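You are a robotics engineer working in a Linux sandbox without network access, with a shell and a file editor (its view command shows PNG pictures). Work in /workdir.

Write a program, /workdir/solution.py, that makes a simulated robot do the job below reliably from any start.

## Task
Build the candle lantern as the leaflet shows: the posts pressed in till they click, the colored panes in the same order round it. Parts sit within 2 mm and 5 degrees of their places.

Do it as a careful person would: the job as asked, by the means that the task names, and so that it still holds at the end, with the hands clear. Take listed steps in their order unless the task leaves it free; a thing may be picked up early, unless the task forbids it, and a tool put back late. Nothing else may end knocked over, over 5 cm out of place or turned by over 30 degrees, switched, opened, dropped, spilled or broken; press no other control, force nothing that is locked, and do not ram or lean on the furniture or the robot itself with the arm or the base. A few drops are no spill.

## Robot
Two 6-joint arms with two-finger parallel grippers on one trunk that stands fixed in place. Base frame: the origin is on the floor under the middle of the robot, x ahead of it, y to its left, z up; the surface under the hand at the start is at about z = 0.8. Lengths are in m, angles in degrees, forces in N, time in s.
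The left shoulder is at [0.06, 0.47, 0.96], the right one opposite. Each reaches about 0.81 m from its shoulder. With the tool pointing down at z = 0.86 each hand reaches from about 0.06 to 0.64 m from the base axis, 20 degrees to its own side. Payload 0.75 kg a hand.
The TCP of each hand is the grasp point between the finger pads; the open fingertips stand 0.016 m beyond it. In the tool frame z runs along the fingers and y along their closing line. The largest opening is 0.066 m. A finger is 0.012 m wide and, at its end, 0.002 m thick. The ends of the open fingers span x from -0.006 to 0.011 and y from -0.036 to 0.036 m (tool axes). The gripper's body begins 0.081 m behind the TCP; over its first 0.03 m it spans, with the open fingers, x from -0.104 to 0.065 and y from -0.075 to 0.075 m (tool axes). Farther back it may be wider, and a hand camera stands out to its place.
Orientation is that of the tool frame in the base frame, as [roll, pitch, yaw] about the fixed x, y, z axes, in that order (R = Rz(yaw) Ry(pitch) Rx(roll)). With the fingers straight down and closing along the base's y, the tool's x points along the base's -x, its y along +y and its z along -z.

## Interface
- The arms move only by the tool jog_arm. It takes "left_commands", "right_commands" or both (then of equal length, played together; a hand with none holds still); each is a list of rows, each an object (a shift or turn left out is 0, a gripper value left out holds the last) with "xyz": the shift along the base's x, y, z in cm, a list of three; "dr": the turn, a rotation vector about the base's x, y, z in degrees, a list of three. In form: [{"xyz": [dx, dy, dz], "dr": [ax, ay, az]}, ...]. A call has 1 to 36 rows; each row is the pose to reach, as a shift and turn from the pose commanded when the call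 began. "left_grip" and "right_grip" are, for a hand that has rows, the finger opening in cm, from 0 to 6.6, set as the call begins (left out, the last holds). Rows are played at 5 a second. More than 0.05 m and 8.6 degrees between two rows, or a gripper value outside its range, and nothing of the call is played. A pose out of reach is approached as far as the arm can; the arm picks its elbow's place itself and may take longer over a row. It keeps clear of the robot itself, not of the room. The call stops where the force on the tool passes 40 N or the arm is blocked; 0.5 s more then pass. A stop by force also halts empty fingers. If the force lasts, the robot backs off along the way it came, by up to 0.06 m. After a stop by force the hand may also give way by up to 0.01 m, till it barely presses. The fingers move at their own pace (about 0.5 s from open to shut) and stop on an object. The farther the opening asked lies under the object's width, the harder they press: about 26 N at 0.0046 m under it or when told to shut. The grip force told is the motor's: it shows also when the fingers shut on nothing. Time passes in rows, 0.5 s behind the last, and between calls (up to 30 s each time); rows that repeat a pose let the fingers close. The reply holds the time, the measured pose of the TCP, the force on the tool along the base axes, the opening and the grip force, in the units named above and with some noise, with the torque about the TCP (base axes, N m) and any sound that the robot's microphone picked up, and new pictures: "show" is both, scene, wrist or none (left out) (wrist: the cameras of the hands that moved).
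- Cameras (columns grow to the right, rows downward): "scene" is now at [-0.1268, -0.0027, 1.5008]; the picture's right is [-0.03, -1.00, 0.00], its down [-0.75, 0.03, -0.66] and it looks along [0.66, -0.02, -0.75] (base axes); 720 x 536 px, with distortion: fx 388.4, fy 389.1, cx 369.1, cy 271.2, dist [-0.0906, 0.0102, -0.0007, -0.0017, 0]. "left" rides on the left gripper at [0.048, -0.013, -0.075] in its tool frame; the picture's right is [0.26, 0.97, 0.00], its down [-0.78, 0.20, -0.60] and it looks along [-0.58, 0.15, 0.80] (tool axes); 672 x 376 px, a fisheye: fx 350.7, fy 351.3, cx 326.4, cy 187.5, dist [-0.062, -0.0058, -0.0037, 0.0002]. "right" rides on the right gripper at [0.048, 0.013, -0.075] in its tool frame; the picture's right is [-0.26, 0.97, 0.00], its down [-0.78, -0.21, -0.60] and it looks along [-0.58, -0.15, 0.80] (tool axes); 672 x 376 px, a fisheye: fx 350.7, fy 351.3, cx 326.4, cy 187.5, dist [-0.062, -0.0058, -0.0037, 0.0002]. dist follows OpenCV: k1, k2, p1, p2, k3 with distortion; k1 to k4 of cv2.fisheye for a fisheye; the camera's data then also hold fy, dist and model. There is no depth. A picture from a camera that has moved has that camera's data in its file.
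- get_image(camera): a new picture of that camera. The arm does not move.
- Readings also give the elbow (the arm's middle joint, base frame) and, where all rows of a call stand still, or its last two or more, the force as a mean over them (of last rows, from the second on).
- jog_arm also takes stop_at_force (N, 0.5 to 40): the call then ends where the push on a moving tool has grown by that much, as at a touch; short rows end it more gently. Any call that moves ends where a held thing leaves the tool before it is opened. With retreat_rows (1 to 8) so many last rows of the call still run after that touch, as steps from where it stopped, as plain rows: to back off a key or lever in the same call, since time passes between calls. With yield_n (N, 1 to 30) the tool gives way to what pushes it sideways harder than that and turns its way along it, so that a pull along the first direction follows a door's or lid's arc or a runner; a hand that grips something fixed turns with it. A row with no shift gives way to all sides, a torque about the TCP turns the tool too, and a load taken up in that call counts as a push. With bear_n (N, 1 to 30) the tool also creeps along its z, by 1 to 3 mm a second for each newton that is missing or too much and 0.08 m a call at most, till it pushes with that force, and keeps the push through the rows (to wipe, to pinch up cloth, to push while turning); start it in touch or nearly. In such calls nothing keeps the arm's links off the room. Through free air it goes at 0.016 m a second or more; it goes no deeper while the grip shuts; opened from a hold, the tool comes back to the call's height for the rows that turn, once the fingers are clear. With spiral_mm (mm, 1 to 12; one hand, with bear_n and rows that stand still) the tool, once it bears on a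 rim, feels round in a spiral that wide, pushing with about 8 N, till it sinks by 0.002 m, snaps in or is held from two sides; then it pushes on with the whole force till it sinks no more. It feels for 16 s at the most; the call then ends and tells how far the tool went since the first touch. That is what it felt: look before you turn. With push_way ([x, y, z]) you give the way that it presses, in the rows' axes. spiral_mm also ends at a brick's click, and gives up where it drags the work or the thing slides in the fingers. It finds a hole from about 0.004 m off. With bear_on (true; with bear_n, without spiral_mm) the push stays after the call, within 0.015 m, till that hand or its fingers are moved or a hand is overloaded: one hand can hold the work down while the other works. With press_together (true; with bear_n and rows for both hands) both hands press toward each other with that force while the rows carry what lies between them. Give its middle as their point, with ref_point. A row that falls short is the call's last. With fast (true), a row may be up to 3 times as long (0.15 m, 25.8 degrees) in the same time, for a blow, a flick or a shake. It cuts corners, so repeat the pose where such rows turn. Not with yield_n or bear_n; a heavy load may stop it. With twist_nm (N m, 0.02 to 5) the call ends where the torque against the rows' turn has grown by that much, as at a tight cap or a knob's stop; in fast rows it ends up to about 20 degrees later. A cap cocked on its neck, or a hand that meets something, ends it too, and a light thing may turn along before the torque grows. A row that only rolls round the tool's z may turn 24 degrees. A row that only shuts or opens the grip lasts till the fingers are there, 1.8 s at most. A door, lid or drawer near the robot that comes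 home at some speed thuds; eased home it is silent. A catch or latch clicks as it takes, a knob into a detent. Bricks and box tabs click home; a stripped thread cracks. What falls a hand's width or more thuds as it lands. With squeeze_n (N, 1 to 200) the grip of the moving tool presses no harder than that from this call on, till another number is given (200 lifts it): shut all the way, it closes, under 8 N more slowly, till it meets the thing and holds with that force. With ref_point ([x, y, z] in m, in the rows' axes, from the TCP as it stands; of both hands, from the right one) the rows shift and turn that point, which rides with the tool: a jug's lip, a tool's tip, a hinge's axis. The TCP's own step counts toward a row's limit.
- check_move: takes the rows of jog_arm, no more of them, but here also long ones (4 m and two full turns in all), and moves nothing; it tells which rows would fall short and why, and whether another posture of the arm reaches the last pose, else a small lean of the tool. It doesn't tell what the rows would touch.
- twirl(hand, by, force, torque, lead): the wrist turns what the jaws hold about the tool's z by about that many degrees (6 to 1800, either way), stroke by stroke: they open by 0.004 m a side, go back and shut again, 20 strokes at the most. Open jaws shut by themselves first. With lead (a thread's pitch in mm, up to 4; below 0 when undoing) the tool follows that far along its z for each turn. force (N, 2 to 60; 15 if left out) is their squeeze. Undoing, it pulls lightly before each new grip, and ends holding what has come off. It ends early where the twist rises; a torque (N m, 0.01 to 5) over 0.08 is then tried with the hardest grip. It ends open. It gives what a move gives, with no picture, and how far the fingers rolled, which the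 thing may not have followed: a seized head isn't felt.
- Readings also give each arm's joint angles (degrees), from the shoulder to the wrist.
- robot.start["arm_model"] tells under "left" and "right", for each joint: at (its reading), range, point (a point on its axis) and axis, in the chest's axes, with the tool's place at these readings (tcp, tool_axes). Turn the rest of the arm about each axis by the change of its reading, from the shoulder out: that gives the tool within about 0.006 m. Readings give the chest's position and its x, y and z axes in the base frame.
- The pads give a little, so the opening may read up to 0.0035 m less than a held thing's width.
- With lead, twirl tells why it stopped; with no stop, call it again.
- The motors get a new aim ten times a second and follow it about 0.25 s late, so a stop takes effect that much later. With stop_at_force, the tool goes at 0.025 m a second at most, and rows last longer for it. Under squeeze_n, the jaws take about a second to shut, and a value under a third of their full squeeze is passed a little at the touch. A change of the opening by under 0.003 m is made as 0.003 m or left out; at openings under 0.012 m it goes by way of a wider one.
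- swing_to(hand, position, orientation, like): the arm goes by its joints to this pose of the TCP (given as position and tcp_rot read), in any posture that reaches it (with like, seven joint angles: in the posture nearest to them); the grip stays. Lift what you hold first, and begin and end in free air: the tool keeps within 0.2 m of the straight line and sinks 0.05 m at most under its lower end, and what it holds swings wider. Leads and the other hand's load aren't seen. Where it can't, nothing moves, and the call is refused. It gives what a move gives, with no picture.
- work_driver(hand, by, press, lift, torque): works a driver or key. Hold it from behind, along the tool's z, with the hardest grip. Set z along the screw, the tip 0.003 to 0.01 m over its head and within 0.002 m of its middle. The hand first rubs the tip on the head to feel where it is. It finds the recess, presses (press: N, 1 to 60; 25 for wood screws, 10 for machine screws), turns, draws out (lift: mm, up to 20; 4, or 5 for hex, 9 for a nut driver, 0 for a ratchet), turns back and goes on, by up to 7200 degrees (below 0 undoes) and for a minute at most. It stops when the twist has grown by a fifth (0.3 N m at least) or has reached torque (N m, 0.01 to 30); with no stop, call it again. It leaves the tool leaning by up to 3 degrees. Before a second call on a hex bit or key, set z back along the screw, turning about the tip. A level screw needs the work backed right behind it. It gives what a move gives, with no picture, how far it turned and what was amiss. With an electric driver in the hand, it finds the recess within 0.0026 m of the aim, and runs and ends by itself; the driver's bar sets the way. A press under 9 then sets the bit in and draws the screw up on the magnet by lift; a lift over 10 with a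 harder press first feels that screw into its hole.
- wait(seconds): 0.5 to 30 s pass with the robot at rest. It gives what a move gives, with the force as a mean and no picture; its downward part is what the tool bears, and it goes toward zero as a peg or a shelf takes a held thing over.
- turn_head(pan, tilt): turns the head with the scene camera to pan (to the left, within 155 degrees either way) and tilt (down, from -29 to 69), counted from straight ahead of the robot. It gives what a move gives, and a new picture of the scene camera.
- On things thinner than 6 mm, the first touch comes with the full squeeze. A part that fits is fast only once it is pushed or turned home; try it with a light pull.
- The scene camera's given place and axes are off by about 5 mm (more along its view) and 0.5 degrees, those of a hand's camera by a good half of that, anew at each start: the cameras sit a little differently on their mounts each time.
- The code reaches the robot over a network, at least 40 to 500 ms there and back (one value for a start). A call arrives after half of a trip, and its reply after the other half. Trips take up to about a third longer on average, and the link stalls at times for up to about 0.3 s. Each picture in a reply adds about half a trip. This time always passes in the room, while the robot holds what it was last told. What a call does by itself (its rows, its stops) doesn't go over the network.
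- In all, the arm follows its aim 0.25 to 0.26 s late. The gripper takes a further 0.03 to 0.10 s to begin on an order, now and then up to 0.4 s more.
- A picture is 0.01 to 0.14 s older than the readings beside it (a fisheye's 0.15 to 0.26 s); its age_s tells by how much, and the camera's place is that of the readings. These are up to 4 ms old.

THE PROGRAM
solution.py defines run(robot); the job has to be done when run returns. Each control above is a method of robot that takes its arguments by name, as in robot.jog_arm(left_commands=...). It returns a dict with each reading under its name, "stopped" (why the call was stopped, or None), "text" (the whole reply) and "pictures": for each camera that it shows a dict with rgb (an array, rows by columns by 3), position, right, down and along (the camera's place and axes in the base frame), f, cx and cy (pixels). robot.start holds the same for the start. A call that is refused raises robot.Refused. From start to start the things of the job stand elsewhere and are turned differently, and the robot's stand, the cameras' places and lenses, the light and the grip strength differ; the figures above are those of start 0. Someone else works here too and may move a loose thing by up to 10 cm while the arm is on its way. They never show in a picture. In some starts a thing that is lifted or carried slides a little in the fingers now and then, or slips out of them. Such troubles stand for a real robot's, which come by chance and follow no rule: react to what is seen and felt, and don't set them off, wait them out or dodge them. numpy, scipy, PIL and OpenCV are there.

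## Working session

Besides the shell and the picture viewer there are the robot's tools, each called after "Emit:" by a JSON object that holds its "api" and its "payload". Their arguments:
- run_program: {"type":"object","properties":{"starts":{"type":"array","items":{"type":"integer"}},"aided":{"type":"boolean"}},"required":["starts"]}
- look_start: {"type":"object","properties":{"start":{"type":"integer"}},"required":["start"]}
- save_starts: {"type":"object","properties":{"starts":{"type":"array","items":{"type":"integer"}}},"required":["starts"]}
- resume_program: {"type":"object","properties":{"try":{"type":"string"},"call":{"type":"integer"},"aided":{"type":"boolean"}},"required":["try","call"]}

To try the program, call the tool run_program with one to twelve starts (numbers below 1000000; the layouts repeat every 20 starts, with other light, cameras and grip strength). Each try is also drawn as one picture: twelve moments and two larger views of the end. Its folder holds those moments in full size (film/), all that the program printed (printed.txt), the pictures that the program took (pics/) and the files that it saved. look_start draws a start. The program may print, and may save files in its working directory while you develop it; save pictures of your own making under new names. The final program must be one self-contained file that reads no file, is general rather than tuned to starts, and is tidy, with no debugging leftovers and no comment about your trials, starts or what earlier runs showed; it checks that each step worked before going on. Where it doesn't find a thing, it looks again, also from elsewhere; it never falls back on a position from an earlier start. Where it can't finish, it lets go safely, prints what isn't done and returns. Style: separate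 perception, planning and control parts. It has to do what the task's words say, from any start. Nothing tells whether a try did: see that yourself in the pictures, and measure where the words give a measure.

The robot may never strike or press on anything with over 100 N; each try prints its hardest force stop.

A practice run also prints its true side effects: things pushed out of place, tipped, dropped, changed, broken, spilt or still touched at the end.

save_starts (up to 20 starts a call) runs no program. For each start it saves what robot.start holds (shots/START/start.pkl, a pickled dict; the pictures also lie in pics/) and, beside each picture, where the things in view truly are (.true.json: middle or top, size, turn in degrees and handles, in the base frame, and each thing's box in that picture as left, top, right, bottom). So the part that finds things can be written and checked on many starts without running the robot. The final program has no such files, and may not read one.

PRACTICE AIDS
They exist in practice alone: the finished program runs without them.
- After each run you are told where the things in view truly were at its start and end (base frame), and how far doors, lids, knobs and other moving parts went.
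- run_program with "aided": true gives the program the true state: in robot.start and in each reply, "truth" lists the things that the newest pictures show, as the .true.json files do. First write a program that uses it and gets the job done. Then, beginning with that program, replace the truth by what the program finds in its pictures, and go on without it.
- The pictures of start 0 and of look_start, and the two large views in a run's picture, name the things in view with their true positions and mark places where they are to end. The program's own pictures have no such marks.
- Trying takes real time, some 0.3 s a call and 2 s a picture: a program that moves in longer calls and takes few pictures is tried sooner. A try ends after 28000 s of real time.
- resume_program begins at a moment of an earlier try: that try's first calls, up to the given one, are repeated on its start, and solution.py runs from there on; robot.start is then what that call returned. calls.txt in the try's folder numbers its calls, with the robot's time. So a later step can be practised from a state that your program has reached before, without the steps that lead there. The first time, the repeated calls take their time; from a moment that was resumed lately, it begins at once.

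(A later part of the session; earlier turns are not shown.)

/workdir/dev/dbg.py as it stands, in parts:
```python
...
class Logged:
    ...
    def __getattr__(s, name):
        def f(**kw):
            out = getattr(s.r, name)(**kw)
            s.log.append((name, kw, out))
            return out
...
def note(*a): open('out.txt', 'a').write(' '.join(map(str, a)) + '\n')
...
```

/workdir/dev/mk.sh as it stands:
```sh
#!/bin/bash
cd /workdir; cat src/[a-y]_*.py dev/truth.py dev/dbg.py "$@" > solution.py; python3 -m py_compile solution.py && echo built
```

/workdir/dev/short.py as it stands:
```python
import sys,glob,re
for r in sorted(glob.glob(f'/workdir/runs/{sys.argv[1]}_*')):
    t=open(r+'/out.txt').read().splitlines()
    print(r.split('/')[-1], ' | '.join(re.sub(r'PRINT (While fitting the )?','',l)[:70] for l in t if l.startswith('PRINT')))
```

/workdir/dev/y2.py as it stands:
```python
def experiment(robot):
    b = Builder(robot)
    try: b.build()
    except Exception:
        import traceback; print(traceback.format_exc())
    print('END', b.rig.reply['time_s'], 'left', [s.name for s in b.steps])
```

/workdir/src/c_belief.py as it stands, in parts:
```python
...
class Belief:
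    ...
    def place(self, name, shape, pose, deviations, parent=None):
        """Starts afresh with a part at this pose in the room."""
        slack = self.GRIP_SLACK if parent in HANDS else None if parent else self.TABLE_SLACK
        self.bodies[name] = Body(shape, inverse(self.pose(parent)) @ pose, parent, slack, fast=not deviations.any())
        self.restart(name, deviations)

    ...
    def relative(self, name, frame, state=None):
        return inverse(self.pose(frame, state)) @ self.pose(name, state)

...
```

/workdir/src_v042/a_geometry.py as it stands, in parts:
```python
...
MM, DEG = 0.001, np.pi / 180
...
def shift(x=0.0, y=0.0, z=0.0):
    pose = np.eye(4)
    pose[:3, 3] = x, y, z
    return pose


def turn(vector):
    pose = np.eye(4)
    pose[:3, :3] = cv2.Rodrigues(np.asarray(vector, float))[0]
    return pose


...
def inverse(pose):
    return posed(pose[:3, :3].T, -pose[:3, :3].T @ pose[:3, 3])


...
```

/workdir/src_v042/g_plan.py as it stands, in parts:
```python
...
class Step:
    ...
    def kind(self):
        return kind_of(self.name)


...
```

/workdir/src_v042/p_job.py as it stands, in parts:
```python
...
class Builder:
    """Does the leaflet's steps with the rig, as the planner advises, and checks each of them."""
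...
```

Emit:
{"api": "run_program", "payload": {"starts": [1026,2000,2001,2002,2004,2005,2008,2009,2014,2015,2017,2018], "aided": true}}

```text
start 1026: the program ran to its end; ended at 1235 s after 525 calls; force stops 0; side effects: none; picture: runs/042_start1026/film.png
truly, at the start (base frame, m): lantern plinth middle [0.465, -0.051, 0.809], turned -168.0 degrees; votive candle middle [0.413, 0.131, 0.832], turned -179.0 degrees; blue pane middle [0.452, -0.414, 0.857], turned -93.0 degrees; pink pane middle [0.552, -0.42, 0.857], turned -93.0 degrees; yellow pane middle [0.402, -0.411, 0.857], turned -93.0 degrees; green pane middle [0.502, -0.417, 0.857], turned -93.0 degrees; lantern top middle [0.506, -0.252, 0.836], turned -64.0 degrees; grooved post middle [0.539, 0.339, 0.87], turned -90.0 degrees; grooved post middle [0.539, 0.269, 0.87], turned -90.0 degrees; grooved post middle [0.539, 0.199, 0.87], turned -90.0 degrees; grooved post middle [0.539, 0.129, 0.87], turned -90.0 degrees; pane board middle [0.481, -0.35, 0.81], turned -93.0 degrees; leaflet middle [0.708, -0.34, 0.933], turned -90.0 degrees; card blank middle [0.67, 0.605, 0.8], turned -94.0 degrees; open ink pad middle [0.655, -0.04, 0.807], turned -90.0 degrees; booklet middle [0.69, 0.765, 0.801], turned -87.0 degrees
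truly, at the end (base frame, m): lantern plinth middle [0.438, -0.105, 0.809], turned 3.0 degrees; blue pane middle [0.435, -0.056, 0.867], turned -177.0 degrees; pink pane middle [0.39, -0.107, 0.867], turned 94.0 degrees; yellow pane middle [0.486, -0.101, 0.867], turned -87.0 degrees; green pane middle [0.441, -0.153, 0.867], turned -176.0 degrees; lantern top middle [0.438, -0.105, 0.947], turned -176.0 degrees; grooved post middle [0.387, -0.06, 0.869], turned 93.0 degrees; grooved post middle [0.483, -0.054, 0.869], turned 93.0 degrees; grooved post middle [0.393, -0.155, 0.869], turned 3.0 degrees; grooved post middle [0.488, -0.15, 0.869], turned 4.0 degrees; pane board middle [0.478, -0.35, 0.81], turned -94.0 degrees
truly, parts that move: calculator zero key slides from 0 (shut) to 2 (open) mm: -0 at the start, -0 to -0 on the way, -0 at the end; calculator three key slides from 0 (shut) to 2 (open) mm: -0 at the start, -0 to -0 on the way, -0 at the end; calculator times key slides from 0 (shut) to 2 (open) mm: -0 at the start, -0 to -0 on the way, -0 at the end
END 1235.0 left []

start 2000: the simulator could not run this start; take another

start 2001: the program ran to its end; ended at 1090 s after 508 calls; force stops 0; side effects: none; picture: runs/042_start2001/film.png
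truly, at the start (base frame, m): lantern plinth middle [0.459, 0.122, 0.809], turned 3.0 degrees; votive candle middle [0.468, 0.259, 0.828], turned -130.0 degrees; blue pane middle [0.416, -0.214, 0.857], turned -89.0 degrees; pink pane middle [0.516, -0.212, 0.857], turned -89.0 degrees; yellow pane middle [0.366, -0.215, 0.857], turned -89.0 degrees; green pane middle [0.466, -0.213, 0.857], turned -89.0 degrees; lantern top middle [0.426, -0.046, 0.836], turned -163.0 degrees; grooved post middle [0.467, 0.541, 0.87], turned -87.0 degrees; grooved post middle [0.471, 0.471, 0.87], turned -87.0 degrees; grooved post middle [0.475, 0.401, 0.87], turned -87.0 degrees; grooved post middle [0.479, 0.331, 0.87], turned -87.0 degrees; pane board middle [0.44, -0.148, 0.81], turned -89.0 degrees; post board middle [0.418, 0.433, 0.81], turned -87.0 degrees; leaflet middle [0.658, -0.14, 0.933], turned -90.0 degrees; self-inking stamp middle [0.6, 0.27, 0.835], turned -90.0 degrees; rubber stamp middle [0.6, 0.35, 0.834], turned -90.0 degrees
truly, at the end (base frame, m): lantern plinth middle [0.402, 0.089, 0.809], turned -173.0 degrees; blue pane middle [0.451, 0.094, 0.867], turned 97.0 degrees; pink pane middle [0.397, 0.136, 0.867], turned 7.0 degrees; yellow pane middle [0.409, 0.041, 0.867], turned -173.0 degrees; green pane middle [0.355, 0.083, 0.867], turned -83.0 degrees; lantern top middle [0.402, 0.089, 0.947], turned -83.0 degrees; grooved post middle [0.349, 0.13, 0.869], turned 95.0 degrees; grooved post middle [0.444, 0.142, 0.869], turned -83.0 degrees; grooved post middle [0.361, 0.035, 0.869], turned -172.0 degrees; grooved post middle [0.456, 0.047, 0.869], turned -173.0 degrees; post board middle [0.417, 0.433, 0.81], turned -87.0 degrees; gift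 tag middle [0.62, 0.585, 0.8], turned -95.0 degrees; paper creaser middle [0.624, 0.515, 0.803], turned -86.0 degrees; rubber stamp middle [0.6, 0.43, 0.834], turned -90.0 degrees; gift tag middle [0.63, 0.665, 0.8], turned -84.0 degrees
truly, parts that move: calculator two key slides from 0 (shut) to 2 (open) mm: -0 at the start, -0 to -0 on the way, -0 at the end; calculator zero key slides from 0 (shut) to 2 (open) mm: -0 at the start, -0 to -0 on the way, -0 at the end; calculator equals key slides from 0 (shut) to 2 (open) mm: -0 at the start, -0 to -0 on the way, -0 at the end
END 1089.9 left []

start 2002: the simulator could not run this start; take another

start 2004: the simulator could not run this start; take another

start 2005: the program ran to its end; ended at 1152 s after 434 calls; force stops 0; side effects: none; picture: runs/042_start2005/film.png
truly, at the start (base frame, m): lantern plinth middle [0.325, 0.027, 0.809], turned 176.0 degrees; votive candle middle [0.291, 0.442, 0.832], turned -27.0 degrees; blue pane middle [0.337, -0.339, 0.857], turned -95.0 degrees; pink pane middle [0.437, -0.348, 0.857], turned -95.0 degrees; yellow pane middle [0.288, -0.334, 0.857], turned -95.0 degrees; green pane middle [0.387, -0.343, 0.857], turned -95.0 degrees; lantern top middle [0.398, -0.142, 0.836], turned 87.0 degrees; grooved post middle [0.411, 0.45, 0.87], turned -89.0 degrees; grooved post middle [0.412, 0.38, 0.87], turned -89.0 degrees; grooved post middle [0.412, 0.31, 0.87], turned -89.0 degrees; grooved post middle [0.413, 0.24, 0.87], turned -89.0 degrees; pane board middle [0.369, -0.276, 0.81], turned -95.0 degrees; leaflet middle [0.608, -0.24, 0.933], turned -90.0 degrees; self-inking stamp middle [0.55, 0.17, 0.835], turned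 -90.0 degrees; open ink pad middle [0.555, 0.06, 0.807], turned -90.0 degrees; post board middle [0.357, 0.344, 0.81], turned -89.0 degrees
truly, at the end (base frame, m): lantern plinth middle [0.327, -0.004, 0.809], turned -168.0 degrees; blue pane middle [0.316, 0.042, 0.867], turned 12.0 degrees; pink pane middle [0.28, -0.015, 0.867], turned -78.0 degrees; yellow pane middle [0.374, 0.006, 0.867], turned 102.0 degrees; green pane middle [0.337, -0.051, 0.867], turned -168.0 degrees; lantern top middle [0.327, -0.005, 0.947], turned 12.0 degrees; grooved post middle [0.27, 0.032, 0.869], turned -168.0 degrees; grooved post middle [0.363, 0.053, 0.869], turned -168.0 degrees; grooved post middle [0.29, -0.061, 0.869], turned -168.0 degrees; grooved post middle [0.384, -0.041, 0.869], turned 103.0 degrees; post board middle [0.357, 0.344, 0.81], turned -89.0 degrees; gift tag middle [0.58, 0.565, 0.8], turned -84.0 degrees; card blank middle [0.57, 0.705, 0.8], turned -94.0 degrees; gift tag middle [0.57, 0.485, 0.8], turned -95.0 degrees; pane board middle [0.366, -0.276, 0.81], turned -96.0 degrees; paper creaser middle [0.574, 0.415, 0.803], turned -86.0 degrees
truly, parts that move: calculator equals key slides from 0 (shut) to 2 (open) mm: -0 at the start, -0 to -0 on the way, -0 at the end
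END 1151.7 left []

start 2008: the program ran to its end; ended at 1277 s after 519 calls; force stops 0; side effects: none; picture: runs/042_start2008/film.png
truly, at the start (base frame, m): lantern plinth middle [0.382, 0.095, 0.809], turned 109.0 degrees; votive candle middle [0.313, 0.435, 0.832], turned -24.0 degrees; blue pane middle [0.338, -0.247, 0.857], turned -92.0 degrees; pink pane middle [0.438, -0.25, 0.857], turned -92.0 degrees; yellow pane middle [0.288, -0.245, 0.857], turned -92.0 degrees; green pane middle [0.388, -0.248, 0.857], turned -92.0 degrees; lantern top middle [0.369, -0.101, 0.836], turned -92.0 degrees; grooved post middle [0.431, 0.534, 0.87], turned -93.0 degrees; grooved post middle [0.428, 0.464, 0.87], turned -93.0 degrees; grooved post middle [0.425, 0.394, 0.87], turned -93.0 degrees; grooved post middle [0.421, 0.324, 0.87], turned -93.0 degrees; pane board middle [0.366, -0.183, 0.81], turned -92.0 degrees; leaflet middle [0.596, -0.143, 0.933], turned -91.0 degrees; self-inking stamp middle [0.55, 0.27, 0.835], turned -90.0 degrees; post board middle [0.371, 0.432, 0.81], turned -93.0 degrees; rubber stamp middle [0.55, 0.35, 0.834], turned -90.0 degrees
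truly, at the end (base frame, m): lantern plinth middle [0.326, 0.059, 0.809], turned 172.0 degrees; blue pane middle [0.374, 0.053, 0.867], turned -98.0 degrees; pink pane middle [0.334, 0.106, 0.867], turned 172.0 degrees; yellow pane middle [0.32, 0.011, 0.867], turned -8.0 degrees; green pane middle [0.279, 0.066, 0.867], turned -98.0 degrees; lantern top middle [0.327, 0.06, 0.947], turned -98.0 degrees; grooved post middle [0.367, 0.005, 0.869], turned -7.0 degrees; grooved post middle [0.272, 0.018, 0.869], turned -8.0 degrees; grooved post middle [0.381, 0.1, 0.869], turned 172.0 degrees; grooved post middle [0.286, 0.114, 0.869], turned -8.0 degrees; post board middle [0.371, 0.432, 0.81], turned -93.0 degrees; gift tag middle [0.57, 0.585, 0.8], turned -95.0 degrees; paper creaser middle [0.574, 0.515, 0.803], turned -86.0 degrees; rubber stamp middle [0.55, 0.43, 0.834], turned -90.0 degrees; gift tag middle [0.58, 0.665, 0.8], turned -84.0 degrees; rubber stamp middle [0.55, 0.35, 0.834], turned -90.0 degrees
truly, parts that move: calculator equals key slides from 0 (shut) to 2 (open) mm: -0 at the start, -0 to -0 on the way, -0 at the end
END 1276.4 left []

start 2009: the program ran to its end; ended at 1197 s after 437 calls; force stops 0; side effects: none; picture: runs/042_start2009/film.png
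truly, at the start (base frame, m): lantern plinth middle [0.412, -0.011, 0.809], turned 107.0 degrees; votive candle middle [0.448, 0.425, 0.829], turned 81.0 degrees; blue pane middle [0.389, -0.425, 0.857], turned -90.0 degrees; pink pane middle [0.489, -0.425, 0.857], turned -90.0 degrees; yellow pane middle [0.339, -0.425, 0.857], turned -90.0 degrees; green pane middle [0.439, -0.425, 0.857], turned -90.0 degrees; lantern top middle [0.443, -0.221, 0.836], turned 167.0 degrees; grooved post middle [0.469, 0.356, 0.87], turned -88.0 degrees; grooved post middle [0.472, 0.286, 0.87], turned -88.0 degrees; grooved post middle [0.474, 0.216, 0.87], turned -88.0 degrees; grooved post middle [0.477, 0.146, 0.87], turned -88.0 degrees; post board middle [0.418, 0.249, 0.81], turned -88.0 degrees; pane board middle [0.414, -0.36, 0.81], turned -90.0 degrees; self-inking stamp middle [0.6, 0.12, 0.835], turned -90.0 degrees; open ink pad middle [0.605, 0.01, 0.807], turned -90.0 degrees; rubber stamp middle [0.6, 0.2, 0.834], turned -90.0 degrees
truly, at the end (base frame, m): lantern plinth middle [0.37, -0.073, 0.809], turned 95.0 degrees; blue pane middle [0.374, -0.121, 0.867], turned 5.0 degrees; pink pane middle [0.418, -0.069, 0.867], turned 94.0 degrees; yellow pane middle [0.323, -0.077, 0.867], turned 95.0 degrees; green pane middle [0.367, -0.025, 0.867], turned -175.0 degrees; lantern top middle [0.37, -0.074, 0.947], turned -175.0 degrees; grooved post middle [0.422, -0.117, 0.869], turned -175.0 degrees; grooved post middle [0.326, -0.125, 0.869], turned -85.0 degrees; grooved post middle [0.414, -0.021, 0.869], turned 5.0 degrees; grooved post middle [0.319, -0.029, 0.869], turned 95.0 degrees; pane board middle [0.411, -0.36, 0.81], turned -91.0 degrees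; card blank middle [0.62, 0.655, 0.8], turned -94.0 degrees; gift tag middle [0.63, 0.515, 0.8], turned -84.0 degrees
truly, parts that move: calculator zero key slides from 0 (shut) to 2 (open) mm: -0 at the start, -0 to -0 on the way, -0 at the end
END 1197.2 left []

start 2014: the program ran to its end; ended at 989 s after 476 calls; force stops 0; side effects: none; picture: runs/042_start2014/film.png
truly, at the start (base frame, m): lantern plinth middle [0.443, -0.063, 0.809], turned 122.0 degrees; votive candle middle [0.469, 0.328, 0.832], turned -109.0 degrees; blue pane middle [0.455, -0.435, 0.857], turned -90.0 degrees; pink pane middle [0.555, -0.435, 0.857], turned -90.0 degrees; yellow pane middle [0.405, -0.435, 0.857], turned -90.0 degrees; green pane middle [0.505, -0.435, 0.857], turned -90.0 degrees; lantern top middle [0.4, -0.237, 0.836], turned 5.0 degrees; grooved post middle [0.536, 0.312, 0.87], turned -90.0 degrees; grooved post middle [0.536, 0.242, 0.87], turned -90.0 degrees; grooved post middle [0.536, 0.172, 0.87], turned -90.0 degrees; grooved post middle [0.536, 0.102, 0.87], turned -90.0 degrees; pane board middle [0.48, -0.37, 0.81], turned -90.0 degrees; leaflet middle [0.708, -0.34, 0.933], turned -90.0 degrees; card blank middle [0.67, 0.605, 0.8], turned -94.0 degrees; booklet middle [0.69, 0.765, 0.801], turned -87.0 degrees; gift tag middle [0.68, 0.465, 0.8], turned -84.0 degrees
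truly, at the end (base frame, m): lantern plinth middle [0.44, -0.097, 0.809], turned -89.0 degrees; blue pane middle [0.441, -0.145, 0.867], turned -179.0 degrees; pink pane middle [0.489, -0.096, 0.867], turned -88.0 degrees; yellow pane middle [0.392, -0.098, 0.867], turned 91.0 degrees; green pane middle [0.44, -0.049, 0.867], turned -179.0 degrees; lantern top middle [0.44, -0.097, 0.947], turned 1.0 degrees; grooved post middle [0.391, -0.05, 0.869], turned -179.0 degrees; grooved post middle [0.487, -0.048, 0.869], turned 91.0 degrees; grooved post middle [0.393, -0.146, 0.869], turned 2.0 degrees; grooved post middle [0.489, -0.144, 0.869], turned 1.0 degrees; pane board middle [0.479, -0.37, 0.81], turned -90.0 degrees
truly, parts that move: calculator zero key slides from 0 (shut) to 2 (open) mm: -0 at the start, -0 to -0 on the way, -0 at the end
END 988.9 left []

start 2015: the program ran to its end; ended at 1008 s after 463 calls; force stops 0; side effects: none; picture: runs/042_start2015/film.png
truly, at the start (base frame, m): lantern plinth middle [0.424, 0.091, 0.809], turned -33.0 degrees; votive candle middle [0.379, 0.397, 0.832], turned -40.0 degrees; blue pane middle [0.389, -0.29, 0.857], turned -93.0 degrees; pink pane middle [0.489, -0.295, 0.857], turned -93.0 degrees; yellow pane middle [0.339, -0.287, 0.857], turned -93.0 degrees; green pane middle [0.439, -0.292, 0.857], turned -93.0 degrees; lantern top middle [0.459, -0.097, 0.836], turned -107.0 degrees; grooved post middle [0.454, 0.484, 0.87], turned -90.0 degrees; grooved post middle [0.454, 0.414, 0.87], turned -90.0 degrees; grooved post middle [0.455, 0.344, 0.87], turned -90.0 degrees; grooved post middle [0.455, 0.274, 0.87], turned -90.0 degrees; pane board middle [0.417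, -0.226, 0.81], turned -93.0 degrees; leaflet middle [0.658, -0.19, 0.933], turned -90.0 degrees; post board middle [0.399, 0.379, 0.81], turned -90.0 degrees; self-inking stamp middle [0.6, 0.22, 0.835], turned -90.0 degrees; open ink pad middle [0.605, 0.11, 0.807], turned -90.0 degrees
truly, at the end (base frame, m): lantern plinth middle [0.379, 0.048, 0.809], turned 12.0 degrees; blue pane middle [0.426, 0.057, 0.867], turned -78.0 degrees; pink pane middle [0.37, 0.095, 0.867], turned -168.0 degrees; yellow pane middle [0.39, 0.001, 0.867], turned 12.0 degrees; green pane middle [0.332, 0.039, 0.867], turned -78.0 degrees; lantern top middle [0.378, 0.048, 0.947], turned -78.0 degrees; grooved post middle [0.436, 0.011, 0.869], turned -79.0 degrees; grooved post middle [0.342, -0.009, 0.869], turned 12.0 degrees; grooved post middle [0.416, 0.105, 0.869], turned -168.0 degrees; grooved post middle [0.322, 0.085, 0.869], turned 12.0 degrees; post board middle [0.399, 0.379, 0.81], turned -90.0 degrees; gift tag middle [0.62, 0.535, 0.8], turned -95.0 degrees; gift tag middle [0.63, 0.615, 0.8], turned -84.0 degrees; paper creaser middle [0.624, 0.465, 0.803], turned -86.0 degrees
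END 1007.5 left []

start 2017: the program ran to its end; ended at 1011 s after 506 calls; force stops 0; side effects: none; picture: runs/042_start2017/film.png
truly, at the start (base frame, m): lantern plinth middle [0.498, 0.087, 0.809], turned -24.0 degrees; votive candle middle [0.364, 0.262, 0.829], turned -156.0 degrees; blue pane middle [0.459, -0.26, 0.857], turned -89.0 degrees; pink pane middle [0.559, -0.258, 0.857], turned -89.0 degrees; yellow pane middle [0.409, -0.261, 0.857], turned -89.0 degrees; green pane middle [0.509, -0.259, 0.857], turned -89.0 degrees; lantern top middle [0.434, -0.117, 0.836], turned 39.0 degrees; grooved post middle [0.535, 0.465, 0.87], turned -90.0 degrees; grooved post middle [0.535, 0.395, 0.87], turned -90.0 degrees; grooved post middle [0.535, 0.325, 0.87], turned -90.0 degrees; grooved post middle [0.535, 0.255, 0.87], turned -90.0 degrees; post board middle [0.48, 0.36, 0.81], turned -90.0 degrees; self-inking stamp middle [0.65, 0.22, 0.835], turned -90.0 degrees; open ink pad middle [0.655, 0.11, 0.807], turned -90.0 degrees; rubber stamp middle [0.65, 0.3, 0.834], turned -90.0 degrees
truly, at the end (base frame, m): lantern plinth middle [0.443, 0.044, 0.809], turned 88.0 degrees; blue pane middle [0.441, -0.004, 0.867], turned -2.0 degrees; pink pane middle [0.491, 0.043, 0.867], turned -92.0 degrees; yellow pane middle [0.394, 0.045, 0.867], turned -92.0 degrees; green pane middle [0.445, 0.092, 0.867], turned -2.0 degrees; lantern top middle [0.443, 0.043, 0.947], turned -2.0 degrees; grooved post middle [0.492, 0.09, 0.869], turned -2.0 degrees; grooved post middle [0.489, -0.005, 0.869], turned 89.0 degrees; grooved post middle [0.396, 0.093, 0.869], turned 89.0 degrees; grooved post middle [0.393, -0.003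, 0.869], turned 89.0 degrees; post board middle [0.479, 0.36, 0.81], turned -90.0 degrees
truly, parts that move: calculator two key slides from 0 (shut) to 2 (open) mm: -0 at the start, -0 to -0 on the way, -0 at the end; calculator zero key slides from 0 (shut) to 2 (open) mm: -0 at the start, -0 to -0 on the way, -0 at the end; calculator equals key slides from 0 (shut) to 2 (open) mm: -0 at the start, -0 to -0 on the way, -0 at the end
END 1011.3 left []

start 2018: the simulator could not run this start; take another
```

```bash
cd /workdir; ls -d runs/042_*; for s in 2000 2002 2004 2018; do ls runs/042_start$s 2>/dev/null | head -5; done; df -h /workdir | tail -1; du -sh runs; free -m; python3 dev/short.py 042
```

```text
runs/042_start1026
runs/042_start2000
runs/042_start2001
runs/042_start2002
runs/042_start2004
runs/042_start2005
runs/042_start2008
runs/042_start2009
runs/042_start2014
runs/042_start2015
runs/042_start2017
runs/042_start2018
bel_000.pkl
bel_007.pkl
bel_009.pkl
bel_011.pkl
bel_013.pkl
bel_000.pkl
bel_008.pkl
bel_010.pkl
bel_012.pkl
bel_014.pkl
bel_000.pkl
bel_008.pkl
bel_010.pkl
bel_012.pkl
bel_014.pkl
bel_000.pkl
bel_008.pkl
bel_010.pkl
bel_012.pkl
bel_014.pkl
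/dev/vda        252G  8.6G   73G  11% /
6.9G	runs
               total        used        free      shared  buff/cache   available
Mem:            3984         370        2892          13         978        3614
Swap:              0           0           0
042_start1026 END 1235.0 left []
042_start2000 
042_start2001 END 1089.9 left []
042_start2002 
042_start2004 
042_start2005 END 1151.7 left []
042_start2008 END 1276.4 left []
042_start2009 END 1197.2 left []
042_start2014 END 988.9 left []
042_start2015 END 1007.5 left []
042_start2017 END 1011.3 left []
042_start2018 
```

```bash
cd /workdir && for s in 2000 2002 2004 2018; do echo == $s; ls runs/042_start$s | grep -v "^bel_\|^ov_" | tr '\n' ' '; wc -l runs/042_start$s/out.txt; grep "=====" runs/042_start$s/out.txt | tail -1; tail -5 runs/042_start$s/out.txt | cut -c1-160; cat runs/042_start$s/printed.txt 2>/dev/null | tail -3; tail -2 runs/042_start$s/calls.txt 2>/dev/null | cut -c1-200; done; ls -l --time-style=full-iso runs/042_*/out.txt
```

```text
== 2000
out.txt pics printed.txt solution.py 350 runs/042_start2000/out.txt
===== yellow pane
  look 404 right yellow pane:109/0.94 plinth:226/0.94
  hover [[0.24, -0.41, 3.78], [0.24, -0.48, 3.81]] side 0.51 dq [ 0.06  0.08 -0.16  0.    0.1   0.  ]
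  look 406 left plinth:385/0.94 yellow pane:125/0.95
  look 407 right yellow pane:109/0.94 plinth:236/0.94
  hover [[0.03, 0.93, 3.72], [0.03, 0.84, 3.82]] side 0.54 dq [-0.06  0.12 -0.05  0.    0.18  0.  ]
== 2002
out.txt pics printed.txt solution.py 384 runs/042_start2002/out.txt
===== top
  look 440 right top:303/0.95
reach top [1.07 2.43 0.82] mm [-0.3  0.2  0.2] deg
gripped #442 t954 F [0.9, 0.3, -0.4] w 0.0105 
  look 444 right top:257/0.86
held [0.37 0.24 3.97] mm [ 0.4  0.7 -0. ] deg
== 2004
out.txt pics printed.txt solution.py 386 runs/042_start2004/out.txt
===== green pane
  look 434 left plinth:241/0.93 green pane:54/0.94
  look 435 right green pane:107/0.93 plinth:188/0.90
  hover [[-0.02, -0.3, 0.87], [-0.02, -0.35, 0.59]] side 0.35 dq [ 0.03 -0.17 -0.29  0.    0.32  0.  ]
  SINK [0. 0.] [[-0.58, 0.8, -7.54], [-0.58, 0.66, -7.54]] F [5.1 9.3 1.2] free 2.1 q [ 64.35  34.33  55.41   1.7   73.26 -19.3 ]
  look 437 left plinth:230/0.93 green pane:50/0.94
== 2018
out.txt pics printed.txt solution.py 396 runs/042_start2018/out.txt
===== top
[[-0.12, 0.15, -99.53], [-0.12, -0.07, -99.5]] release 0.0
  look 435 left plinth:295/0.95 yellow pane:20/1.00
RESULT yellow pane Sighting(points=20, match=1.0) [-0.   -0.18 -0.92] mm [ 0.3  0.4 -0.2] deg ('true', [0.348, 0.011, 0.867], 10.0, 0, ('rel', [-1.7, 48.0, -0.0
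===== top
hold top [ 2.9   0.27 52.73] mm [-19.9 -14.8   2.6] deg tilt 25
-rw-r--r-- 1 agent agent 31076 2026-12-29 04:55:59.835945512 +0000 runs/042_start1026/out.txt
-rw-r--r-- 1 agent agent 23402 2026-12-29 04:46:43.191970511 +0000 runs/042_start2000/out.txt
-rw-r--r-- 1 agent agent 29617 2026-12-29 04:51:58.415956354 +0000 runs/042_start2001/out.txt
-rw-r--r-- 1 agent agent 25531 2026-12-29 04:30:00.120178479 +0000 runs/042_start2002/out.txt
-rw-r--r-- 1 agent agent 26235 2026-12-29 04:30:05.400015320 +0000 runs/042_start2004/out.txt
-rw-r--r-- 1 agent agent 24786 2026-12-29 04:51:27.707957733 +0000 runs/042_start2005/out.txt
-rw-r--r-- 1 agent agent 30397 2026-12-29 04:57:16.567942066 +0000 runs/042_start2008/out.txt
-rw-r--r-- 1 agent agent 24884 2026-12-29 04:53:21.955952603 +0000 runs/042_start2009/out.txt
-rw-r--r-- 1 agent agent 27824 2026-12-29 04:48:22.063966070 +0000 runs/042_start2014/out.txt
-rw-r--r-- 1 agent agent 26911 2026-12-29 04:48:27.579965823 +0000 runs/042_start2015/out.txt
-rw-r--r-- 1 agent agent 29230 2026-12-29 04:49:14.507963715 +0000 runs/042_start2017/out.txt
-rw-r--r-- 1 agent agent 26624 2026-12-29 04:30:01.400015500 +0000 runs/042_start2018/out.txt
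```

```bash
cd /workdir && python3 - <<'E'
s=open('dev/dbg.py').read()
s=s.replace("s.log.append((name, kw, out))","s.log.append((name, kw, {a: b for a, b in out.items() if a != 'pictures'}))")
open('dev/dbg.py','w').write(s)
E
cat > dev/y6.py <<'E'
SLID = {'candle': (7, 0), 'first post': (8, 0), 'second post': (15, 3), 'third post': (22, 5), 'fourth post': (11, -3),
        'pink pane': (10, 6), 'blue pane': (20, 13), 'green pane': (14, -8), 'yellow pane': (18, 10)}
real_take = Builder.take
def slid_take(self, step, kind, hold):
    if step.name not in SLID: return real_take(self, step, kind, hold)
    d, a = SLID.pop(step.name)
    if step.name.endswith('pane'): d = min(d, 98 - hold[2, 3] / MM)
    other = shift(z=d * MM) @ hold @ turn(-Y * a * DEG)
    real_take(self, step, kind, other)
    note('PRETEND', step.name, d, a)
    pose = self.arms[step.hand].tool @ inverse(hold) @ other @ self.belief.relative(step.name, step.hand)
    pose = self.arms[step.hand].tool @ inverse(hold)
    self.belief.place(step.name, kind.shape, pose, self.IN_HAND / 2, step.hand)
Builder.take = slid_take
E
dev/mk.sh dev/y6.py dev/y2.py
```

```text
built
```

Emit:
{"api": "run_program", "payload": {"starts": [2003,2006,2013,2019], "aided": true}}

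```text
start 2003: the program ran to its end; ended at 957 s after 508 calls; force stops 0; side effects: none; picture: runs/043_start2003/film.png
truly, at the start (base frame, m): lantern plinth middle [0.369, 0.091, 0.809], turned -1.0 degrees; votive candle middle [0.38, 0.504, 0.832], turned -63.0 degrees; blue pane middle [0.35, -0.294, 0.857], turned -93.0 degrees; pink pane middle [0.449, -0.3, 0.857], turned -93.0 degrees; yellow pane middle [0.3, -0.292, 0.857], turned -93.0 degrees; green pane middle [0.4, -0.297, 0.857], turned -93.0 degrees; lantern top middle [0.336, -0.107, 0.836], turned 99.0 degrees; grooved post middle [0.429, 0.454, 0.87], turned -88.0 degrees; grooved post middle [0.432, 0.385, 0.87], turned -88.0 degrees; grooved post middle [0.435, 0.315, 0.87], turned -88.0 degrees; grooved post middle [0.437, 0.245, 0.87], turned -88.0 degrees; pane board middle [0.378, -0.231, 0.81], turned -93.0 degrees; post board middle [0.378, 0.347, 0.81], turned -88.0 degrees; self-inking stamp middle [0.55, 0.22, 0.835], turned -90.0 degrees; leaflet middle [0.608, -0.19, 0.933], turned -90.0 degrees; open ink pad middle [0.555, 0.11, 0.807], turned -90.0 degrees
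truly, at the end (base frame, m): lantern plinth middle [0.343, 0.037, 0.809], turned 15.0 degrees; blue pane middle [0.39, 0.05, 0.867], turned 105.0 degrees; pink pane middle [0.331, 0.084, 0.867], turned -166.0 degrees; yellow pane middle [0.356, -0.009, 0.867], turned 15.0 degrees; green pane middle [0.297, 0.025, 0.867], turned -75.0 degrees; lantern top middle [0.344, 0.038, 0.947], turned 105.0 degrees; grooved post middle [0.309, -0.021, 0.869], turned -76.0 degrees; grooved post middle [0.285, 0.072, 0.869], turned -75.0 degrees; grooved post middle [0.402, 0.003, 0.869], turned 14.0 degrees; grooved post middle [0.378, 0.096, 0.869], turned -75.0 degrees; post board middle [0.378, 0.347, 0.81], turned -88.0 degrees; gift tag middle [0.57, 0.535, 0.8], turned -95.0 degrees; gift tag middle [0.58, 0.615, 0.8], turned -84.0 degrees; paper creaser middle [0.574, 0.465, 0.803], turned -86.0 degrees; card blank middle [0.57, 0.755, 0.8], turned -94.0 degrees; rubber stamp middle [0.55, 0.38, 0.834], turned -90.0 degrees
END 956.7 left []

start 2006: the program ran to its end; ended at 1068 s after 509 calls; force stops 0; side effects: none; picture: runs/043_start2006/film.png
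truly, at the start (base frame, m): lantern plinth middle [0.465, -0.051, 0.809], turned -168.0 degrees; votive candle middle [0.413, 0.131, 0.832], turned -179.0 degrees; blue pane middle [0.452, -0.414, 0.857], turned -93.0 degrees; pink pane middle [0.552, -0.42, 0.857], turned -93.0 degrees; yellow pane middle [0.402, -0.411, 0.857], turned -93.0 degrees; green pane middle [0.502, -0.417, 0.857], turned -93.0 degrees; lantern top middle [0.506, -0.252, 0.836], turned -64.0 degrees; grooved post middle [0.539, 0.339, 0.87], turned -90.0 degrees; grooved post middle [0.539, 0.269, 0.87], turned -90.0 degrees; grooved post middle [0.539, 0.199, 0.87], turned -90.0 degrees; grooved post middle [0.539, 0.129, 0.87], turned -90.0 degrees; pane board middle [0.481, -0.35, 0.81], turned -93.0 degrees; card blank middle [0.67, 0.605, 0.8], turned -94.0 degrees; booklet middle [0.69, 0.765, 0.801], turned -87.0 degrees; gift tag middle [0.68, 0.465, 0.8], turned -84.0 degrees; leaflet middle [0.708, -0.34, 0.933], turned -90.0 degrees
truly, at the end (base frame, m): lantern plinth middle [0.439, -0.105, 0.809], turned 4.0 degrees; blue pane middle [0.436, -0.058, 0.867], turned -176.0 degrees; pink pane middle [0.391, -0.108, 0.867], turned -86.0 degrees; yellow pane middle [0.487, -0.102, 0.867], turned -86.0 degrees; green pane middle [0.442, -0.153, 0.867], turned -176.0 degrees; lantern top middle [0.438, -0.106, 0.947], turned -176.0 degrees; grooved post middle [0.388, -0.06, 0.869], turned 94.0 degrees; grooved post middle [0.483, -0.054, 0.869], turned 94.0 degrees; grooved post middle [0.394, -0.156, 0.869], turned -86.0 degrees; grooved post middle [0.49, -0.15, 0.869], turned 4.0 degrees; pane board middle [0.48, -0.35, 0.81], turned -93.0 degrees
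truly, parts that move: calculator zero key slides from 0 (shut) to 2 (open) mm: -0 at the start, -0 to -0 on the way, -0 at the end; calculator two key slides from 0 (shut) to 2 (open) mm: -0 at the start, -0 to -0 on the way, -0 at the end
END 1068.2 left []

start 2013: the program ran to its end; ended at 1024 s after 452 calls; force stops 0; side effects: none; picture: runs/043_start2013/film.png
truly, at the start (base frame, m): lantern plinth middle [0.435, -0.005, 0.809], turned -20.0 degrees; votive candle middle [0.481, 0.228, 0.832], turned 147.0 degrees; blue pane middle [0.451, -0.341, 0.857], turned -87.0 degrees; pink pane middle [0.551, -0.336, 0.857], turned -87.0 degrees; yellow pane middle [0.401, -0.344, 0.857], turned -87.0 degrees; green pane middle [0.501, -0.339, 0.857], turned -87.0 degrees; lantern top middle [0.504, -0.197, 0.836], turned 15.0 degrees; grooved post middle [0.516, 0.431, 0.87], turned -86.0 degrees; grooved post middle [0.521, 0.362, 0.87], turned -86.0 degrees; grooved post middle [0.526, 0.292, 0.87], turned -86.0 degrees; grooved post middle [0.531, 0.222, 0.87], turned -86.0 degrees; pane board middle [0.472, -0.275, 0.81], turned -87.0 degrees; post board middle [0.469, 0.323, 0.81], turned -86.0 degrees; self-inking stamp middle [0.65, 0.17, 0.835], turned -90.0 degrees; rubber stamp middle [0.65, 0.25, 0.834], turned -90.0 degrees; open ink pad middle [0.655, 0.06, 0.807], turned -90.0 degrees
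truly, at the end (base frame, m): lantern plinth middle [0.428, -0.037, 0.809], turned 4.0 degrees; blue pane middle [0.476, -0.034, 0.867], turned -86.0 degrees; pink pane middle [0.425, 0.011, 0.867], turned -176.0 degrees; yellow pane middle [0.432, -0.084, 0.867], turned -176.0 degrees; green pane middle [0.381, -0.039, 0.867], turned -87.0 degrees; lantern top middle [0.429, -0.037, 0.947], turned -86.0 degrees; grooved post middle [0.479, -0.082, 0.869], turned -176.0 degrees; grooved post middle [0.383, -0.088, 0.869], turned 93.0 degrees; grooved post middle [0.473, 0.014, 0.869], turned 4.0 degrees; grooved post middle [0.377, 0.008, 0.869], turned 4.0 degrees; post board middle [0.468, 0.323, 0.81], turned -86.0 degrees
truly, parts that move: calculator six key slides from 0 (shut) to 2 (open) mm: -0 at the start, -0 to -0 on the way, -0 at the end; calculator two key slides from 0 (shut) to 2 (open) mm: -0 at the start, -0 to -0 on the way, -0 at the end; calculator zero key slides from 0 (shut) to 2 (open) mm: -0 at the start, -0 to -0 on the way, -0 at the end
END 1023.7 left []

start 2019: the program ran to its end; ended at 1153 s after 463 calls; force stops 0; side effects: none; picture: runs/043_start2019/film.png
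truly, at the start (base frame, m): lantern plinth middle [0.527, 0.084, 0.809], turned -27.0 degrees; votive candle middle [0.453, 0.225, 0.832], turned -140.0 degrees; blue pane middle [0.503, -0.279, 0.857], turned -88.0 degrees; pink pane middle [0.603, -0.275, 0.857], turned -88.0 degrees; yellow pane middle [0.453, -0.281, 0.857], turned -88.0 degrees; green pane middle [0.553, -0.277, 0.857], turned -88.0 degrees; lantern top middle [0.542, -0.09, 0.836], turned -6.0 degrees; grooved post middle [0.576, 0.475, 0.87], turned -90.0 degrees; grooved post middle [0.575, 0.405, 0.87], turned -90.0 degrees; grooved post middle [0.575, 0.335, 0.87], turned -90.0 degrees; grooved post middle [0.574, 0.265, 0.87], turned -90.0 degrees
truly, at the end (base frame, m): lantern plinth middle [0.484, 0.051, 0.809], turned -178.0 degrees; votive candle middle [0.484, 0.05, 0.831], turned -158.0 degrees; blue pane middle [0.533, 0.052, 0.867], turned 91.0 degrees; pink pane middle [0.484, 0.099, 0.867], turned 1.0 degrees; yellow pane middle [0.453, -0.281, 0.857], turned -88.0 degrees; green pane middle [0.549, -0.278, 0.857], turned -88.0 degrees; lantern top middle [0.543, -0.09, 0.836], turned -6.0 degrees; grooved post middle [0.435, 0.097, 0.869], turned 92.0 degrees; grooved post middle [0.531, 0.1, 0.869], turned -179.0 degrees; grooved post middle [0.438, 0.002, 0.869], turned -179.0 degrees; grooved post middle [0.534, 0.004, 0.869], turned -178.0 degrees; post board middle [0.519, 0.371, 0.81], turned -90.0 degrees
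truly, parts that move: calculator two key slides from 0 (shut) to 2 (open) mm: -0 at the start, -0 to -0 on the way, -0 at the end; calculator zero key slides from 0 (shut) to 2 (open) mm: -0 at the start, -0 to -0 on the way, -0 at the end; calculator equals key slides from 0 (shut) to 2 (open) mm: -0 at the start, -0 to -0 on the way, -0 at the end
While fitting the fourth post: the fourth post has slid too far between the pads.
While fitting the green pane: the green pane has slid too far between the pads.
While fitting the green pane: the green pane's place is out of reach.
While fitting the green pane: the green pane's place is out of reach.
While fitting the green pane: the green pane's place is out of reach.
While fitting the green pane: the green pane's place is out of reach.
END 1152.9 left ['green pane', 'yellow pane', 'top']
```

```bash
cd /workdir && export OMP_NUM_THREADS=1 && grep -n "PRETEND\|  slide \|PRINT\|set down\|^hold" runs/043_start2019/out.txt | sed -E 's/Sighting\(points=([0-9]+), match=([0-9.]{1,4})[0-9]*\)/\1\/\2/g; s/ +/ /g' | cut -c1-190 | tail -32; tail -8 runs/043_start2019/out.txt | cut -c1-200; ls runs/043_start2019/ov_* | tail -3
```

```text
47:PRETEND candle 7 0
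50: slide candle [124, 179, 179, 178, 180, 178, 177, -37, -51] [46/0.93, 175/0.95, 47/0.93] [0.24 0.45 6.35] mm [0.3 0.6 0.1] deg
72:hold first post [ 0. 3. 70.] mm [ 0. -0. 90.] deg tilt 0
79:PRETEND first post 8 0
82: slide first post [250, 187, 228, 230, 230, 223, 230, 225, 145] [47/0.89, 239/0.86, 46/0.91] [ 0.51 -0.04 0.49] mm [ 0.1 -0.6 0.9] deg
109:hold second post [ 3. 0. 77.] mm [ 0. -3. 0.] deg tilt 3
116:PRETEND second post 15 3
119: slide second post [268, 162, 182, 188, 197, 203, 251, 191, 161] [66/0.90, 245/0.82, 67/0.91] [ 0.59 0.12 -0.02] mm [-0.7 2.3 -0. ] deg
141:hold third post [ 3. 0. 84.] mm [ 0. -5. 0.] deg tilt 5
148:PRETEND third post 22 5
151: slide third post [240, 211, 197, 212, 223, 233, 268, 254, 276] [95/0.94, 186/0.94, 103/0.92] [ 2.25 0.34 20.96] mm [-0.3 4.4 -0.2] deg
171:hold fourth post [ 2.93 0. 56.62] mm [ 0. -9. 0.] deg tilt 9
178:PRETEND fourth post 11 -3
181: slide fourth post [242, -62, 207, 233, 237, 235, 233, 233, 243] [51/0.98, 257/0.90, 47/0.97] [ 0.19 0.38 11.67] mm [-0.2 -3.6 -1.1] deg
182:PRINT While fitting the fourth post: the fourth post has slid too far between the pads.
191: slide fourth post [308, 161, 253, 231, 261, 236, 204, 168, 128] [63/0.92, 257/0.88, 62/0.95] [ 0.15 0.38 11.69] mm [-0.2 -3.5 -1. ] deg
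242:hold pink pane [-13.54 0. 91.72] mm [ 0. -41. 0.] deg tilt 41
249:PRETEND pink pane 10 6
252: slide pink pane [-8, 151, 156, 146, 151, 149, 155, 160, 153] [93/0.90, 97/0.88, 92/0.88] [ 6.88 -0.08 7.92] mm [0.2 6.7 0.3] deg
274:hold blue pane [-13.54 0. 98. ] mm [ 0. -48. 0.] deg tilt 48
281:PRETEND blue pane 16.27927069094686 13
284: slide blue pane [13, 51, 168, 166, 167, 169, 163, 163, 150] [78/0.96, 91/0.96, 78/0.96] [13.26 0.12 11.89] mm [ 0.2 13.6 0.1] deg
348:hold green pane [-13.54 0. 95.72] mm [ 0. -27. 0.] deg tilt 27
355:PRETEND green pane 14 -8
358: slide green pane [89, 44, 183, 181, 182, 182, 182, 185, 185] [83/0.97, 95/0.96, 81/0.97] [ 5.43 -0.24 12.19] mm [ 0.1 -7.5 0. ] deg
359:PRINT While fitting the green pane: the green pane has slid too far between the pads.
366:PRINT While fitting the green pane: the green pane's place is out of reach.
373:PRINT While fitting the green pane: the green pane's place is out of reach.
380:PRINT While fitting the green pane: the green pane's place is out of reach.
387:PRINT While fitting the green pane: the green pane's place is out of reach.
389:set down #459 t1142 F [2.1, 0.4, 1.7] w 0.002 
391:PRINT END 1152.9 left ['green pane', 'yellow pane', 'top']
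  look 452 left plinth:328/0.92 post mat:35/1.00 pane mat:26/1.00
view left cam [-0.18  0.15  0.2 ] tilt 20
  look 454 left plinth:449/0.94 post mat:101/1.00 pane mat:22/0.95
PRINT While fitting the green pane: the green pane's place is out of reach.
  look 458 right green pane:90/0.96 post mat:0/0.00 pane mat:55/0.96
set down #459 t1142 F [2.1, 0.4, 1.7] w 0.002 
[ 1.77 -1.09  0.28] mm [-0.  -0.4 -0.2] deg
PRINT END 1152.9 left ['green pane', 'yellow pane', 'top']
runs/043_start2019/ov_452_left.jpg
runs/043_start2019/ov_454_left.jpg
runs/043_start2019/ov_458_right.jpg
```

```bash
cd /workdir && export OMP_NUM_THREADS=1 && python3 - <<'E'
import re,cv2,numpy as np
run='runs/043_start2019'
L=open(run+'/out.txt').read().splitlines()
i=[k for k,l in enumerate(L) if l.startswith('hold green')][0]
ns=[int(l.split()[1]) for l in L[i:i+8] if l.startswith('  look')]
last=[int(l.split()[1]) for l in L if l.startswith('  look')][-1]
ims=[cv2.imread(f'{run}/ov_{n:03d}_right.jpg') for n in (ns[0],last)]
cv2.imwrite('tmp/a.png',np.vstack([cv2.resize(i,None,fx=.8,fy=.8) for i in ims]))
E
```

```text
(no output)
```

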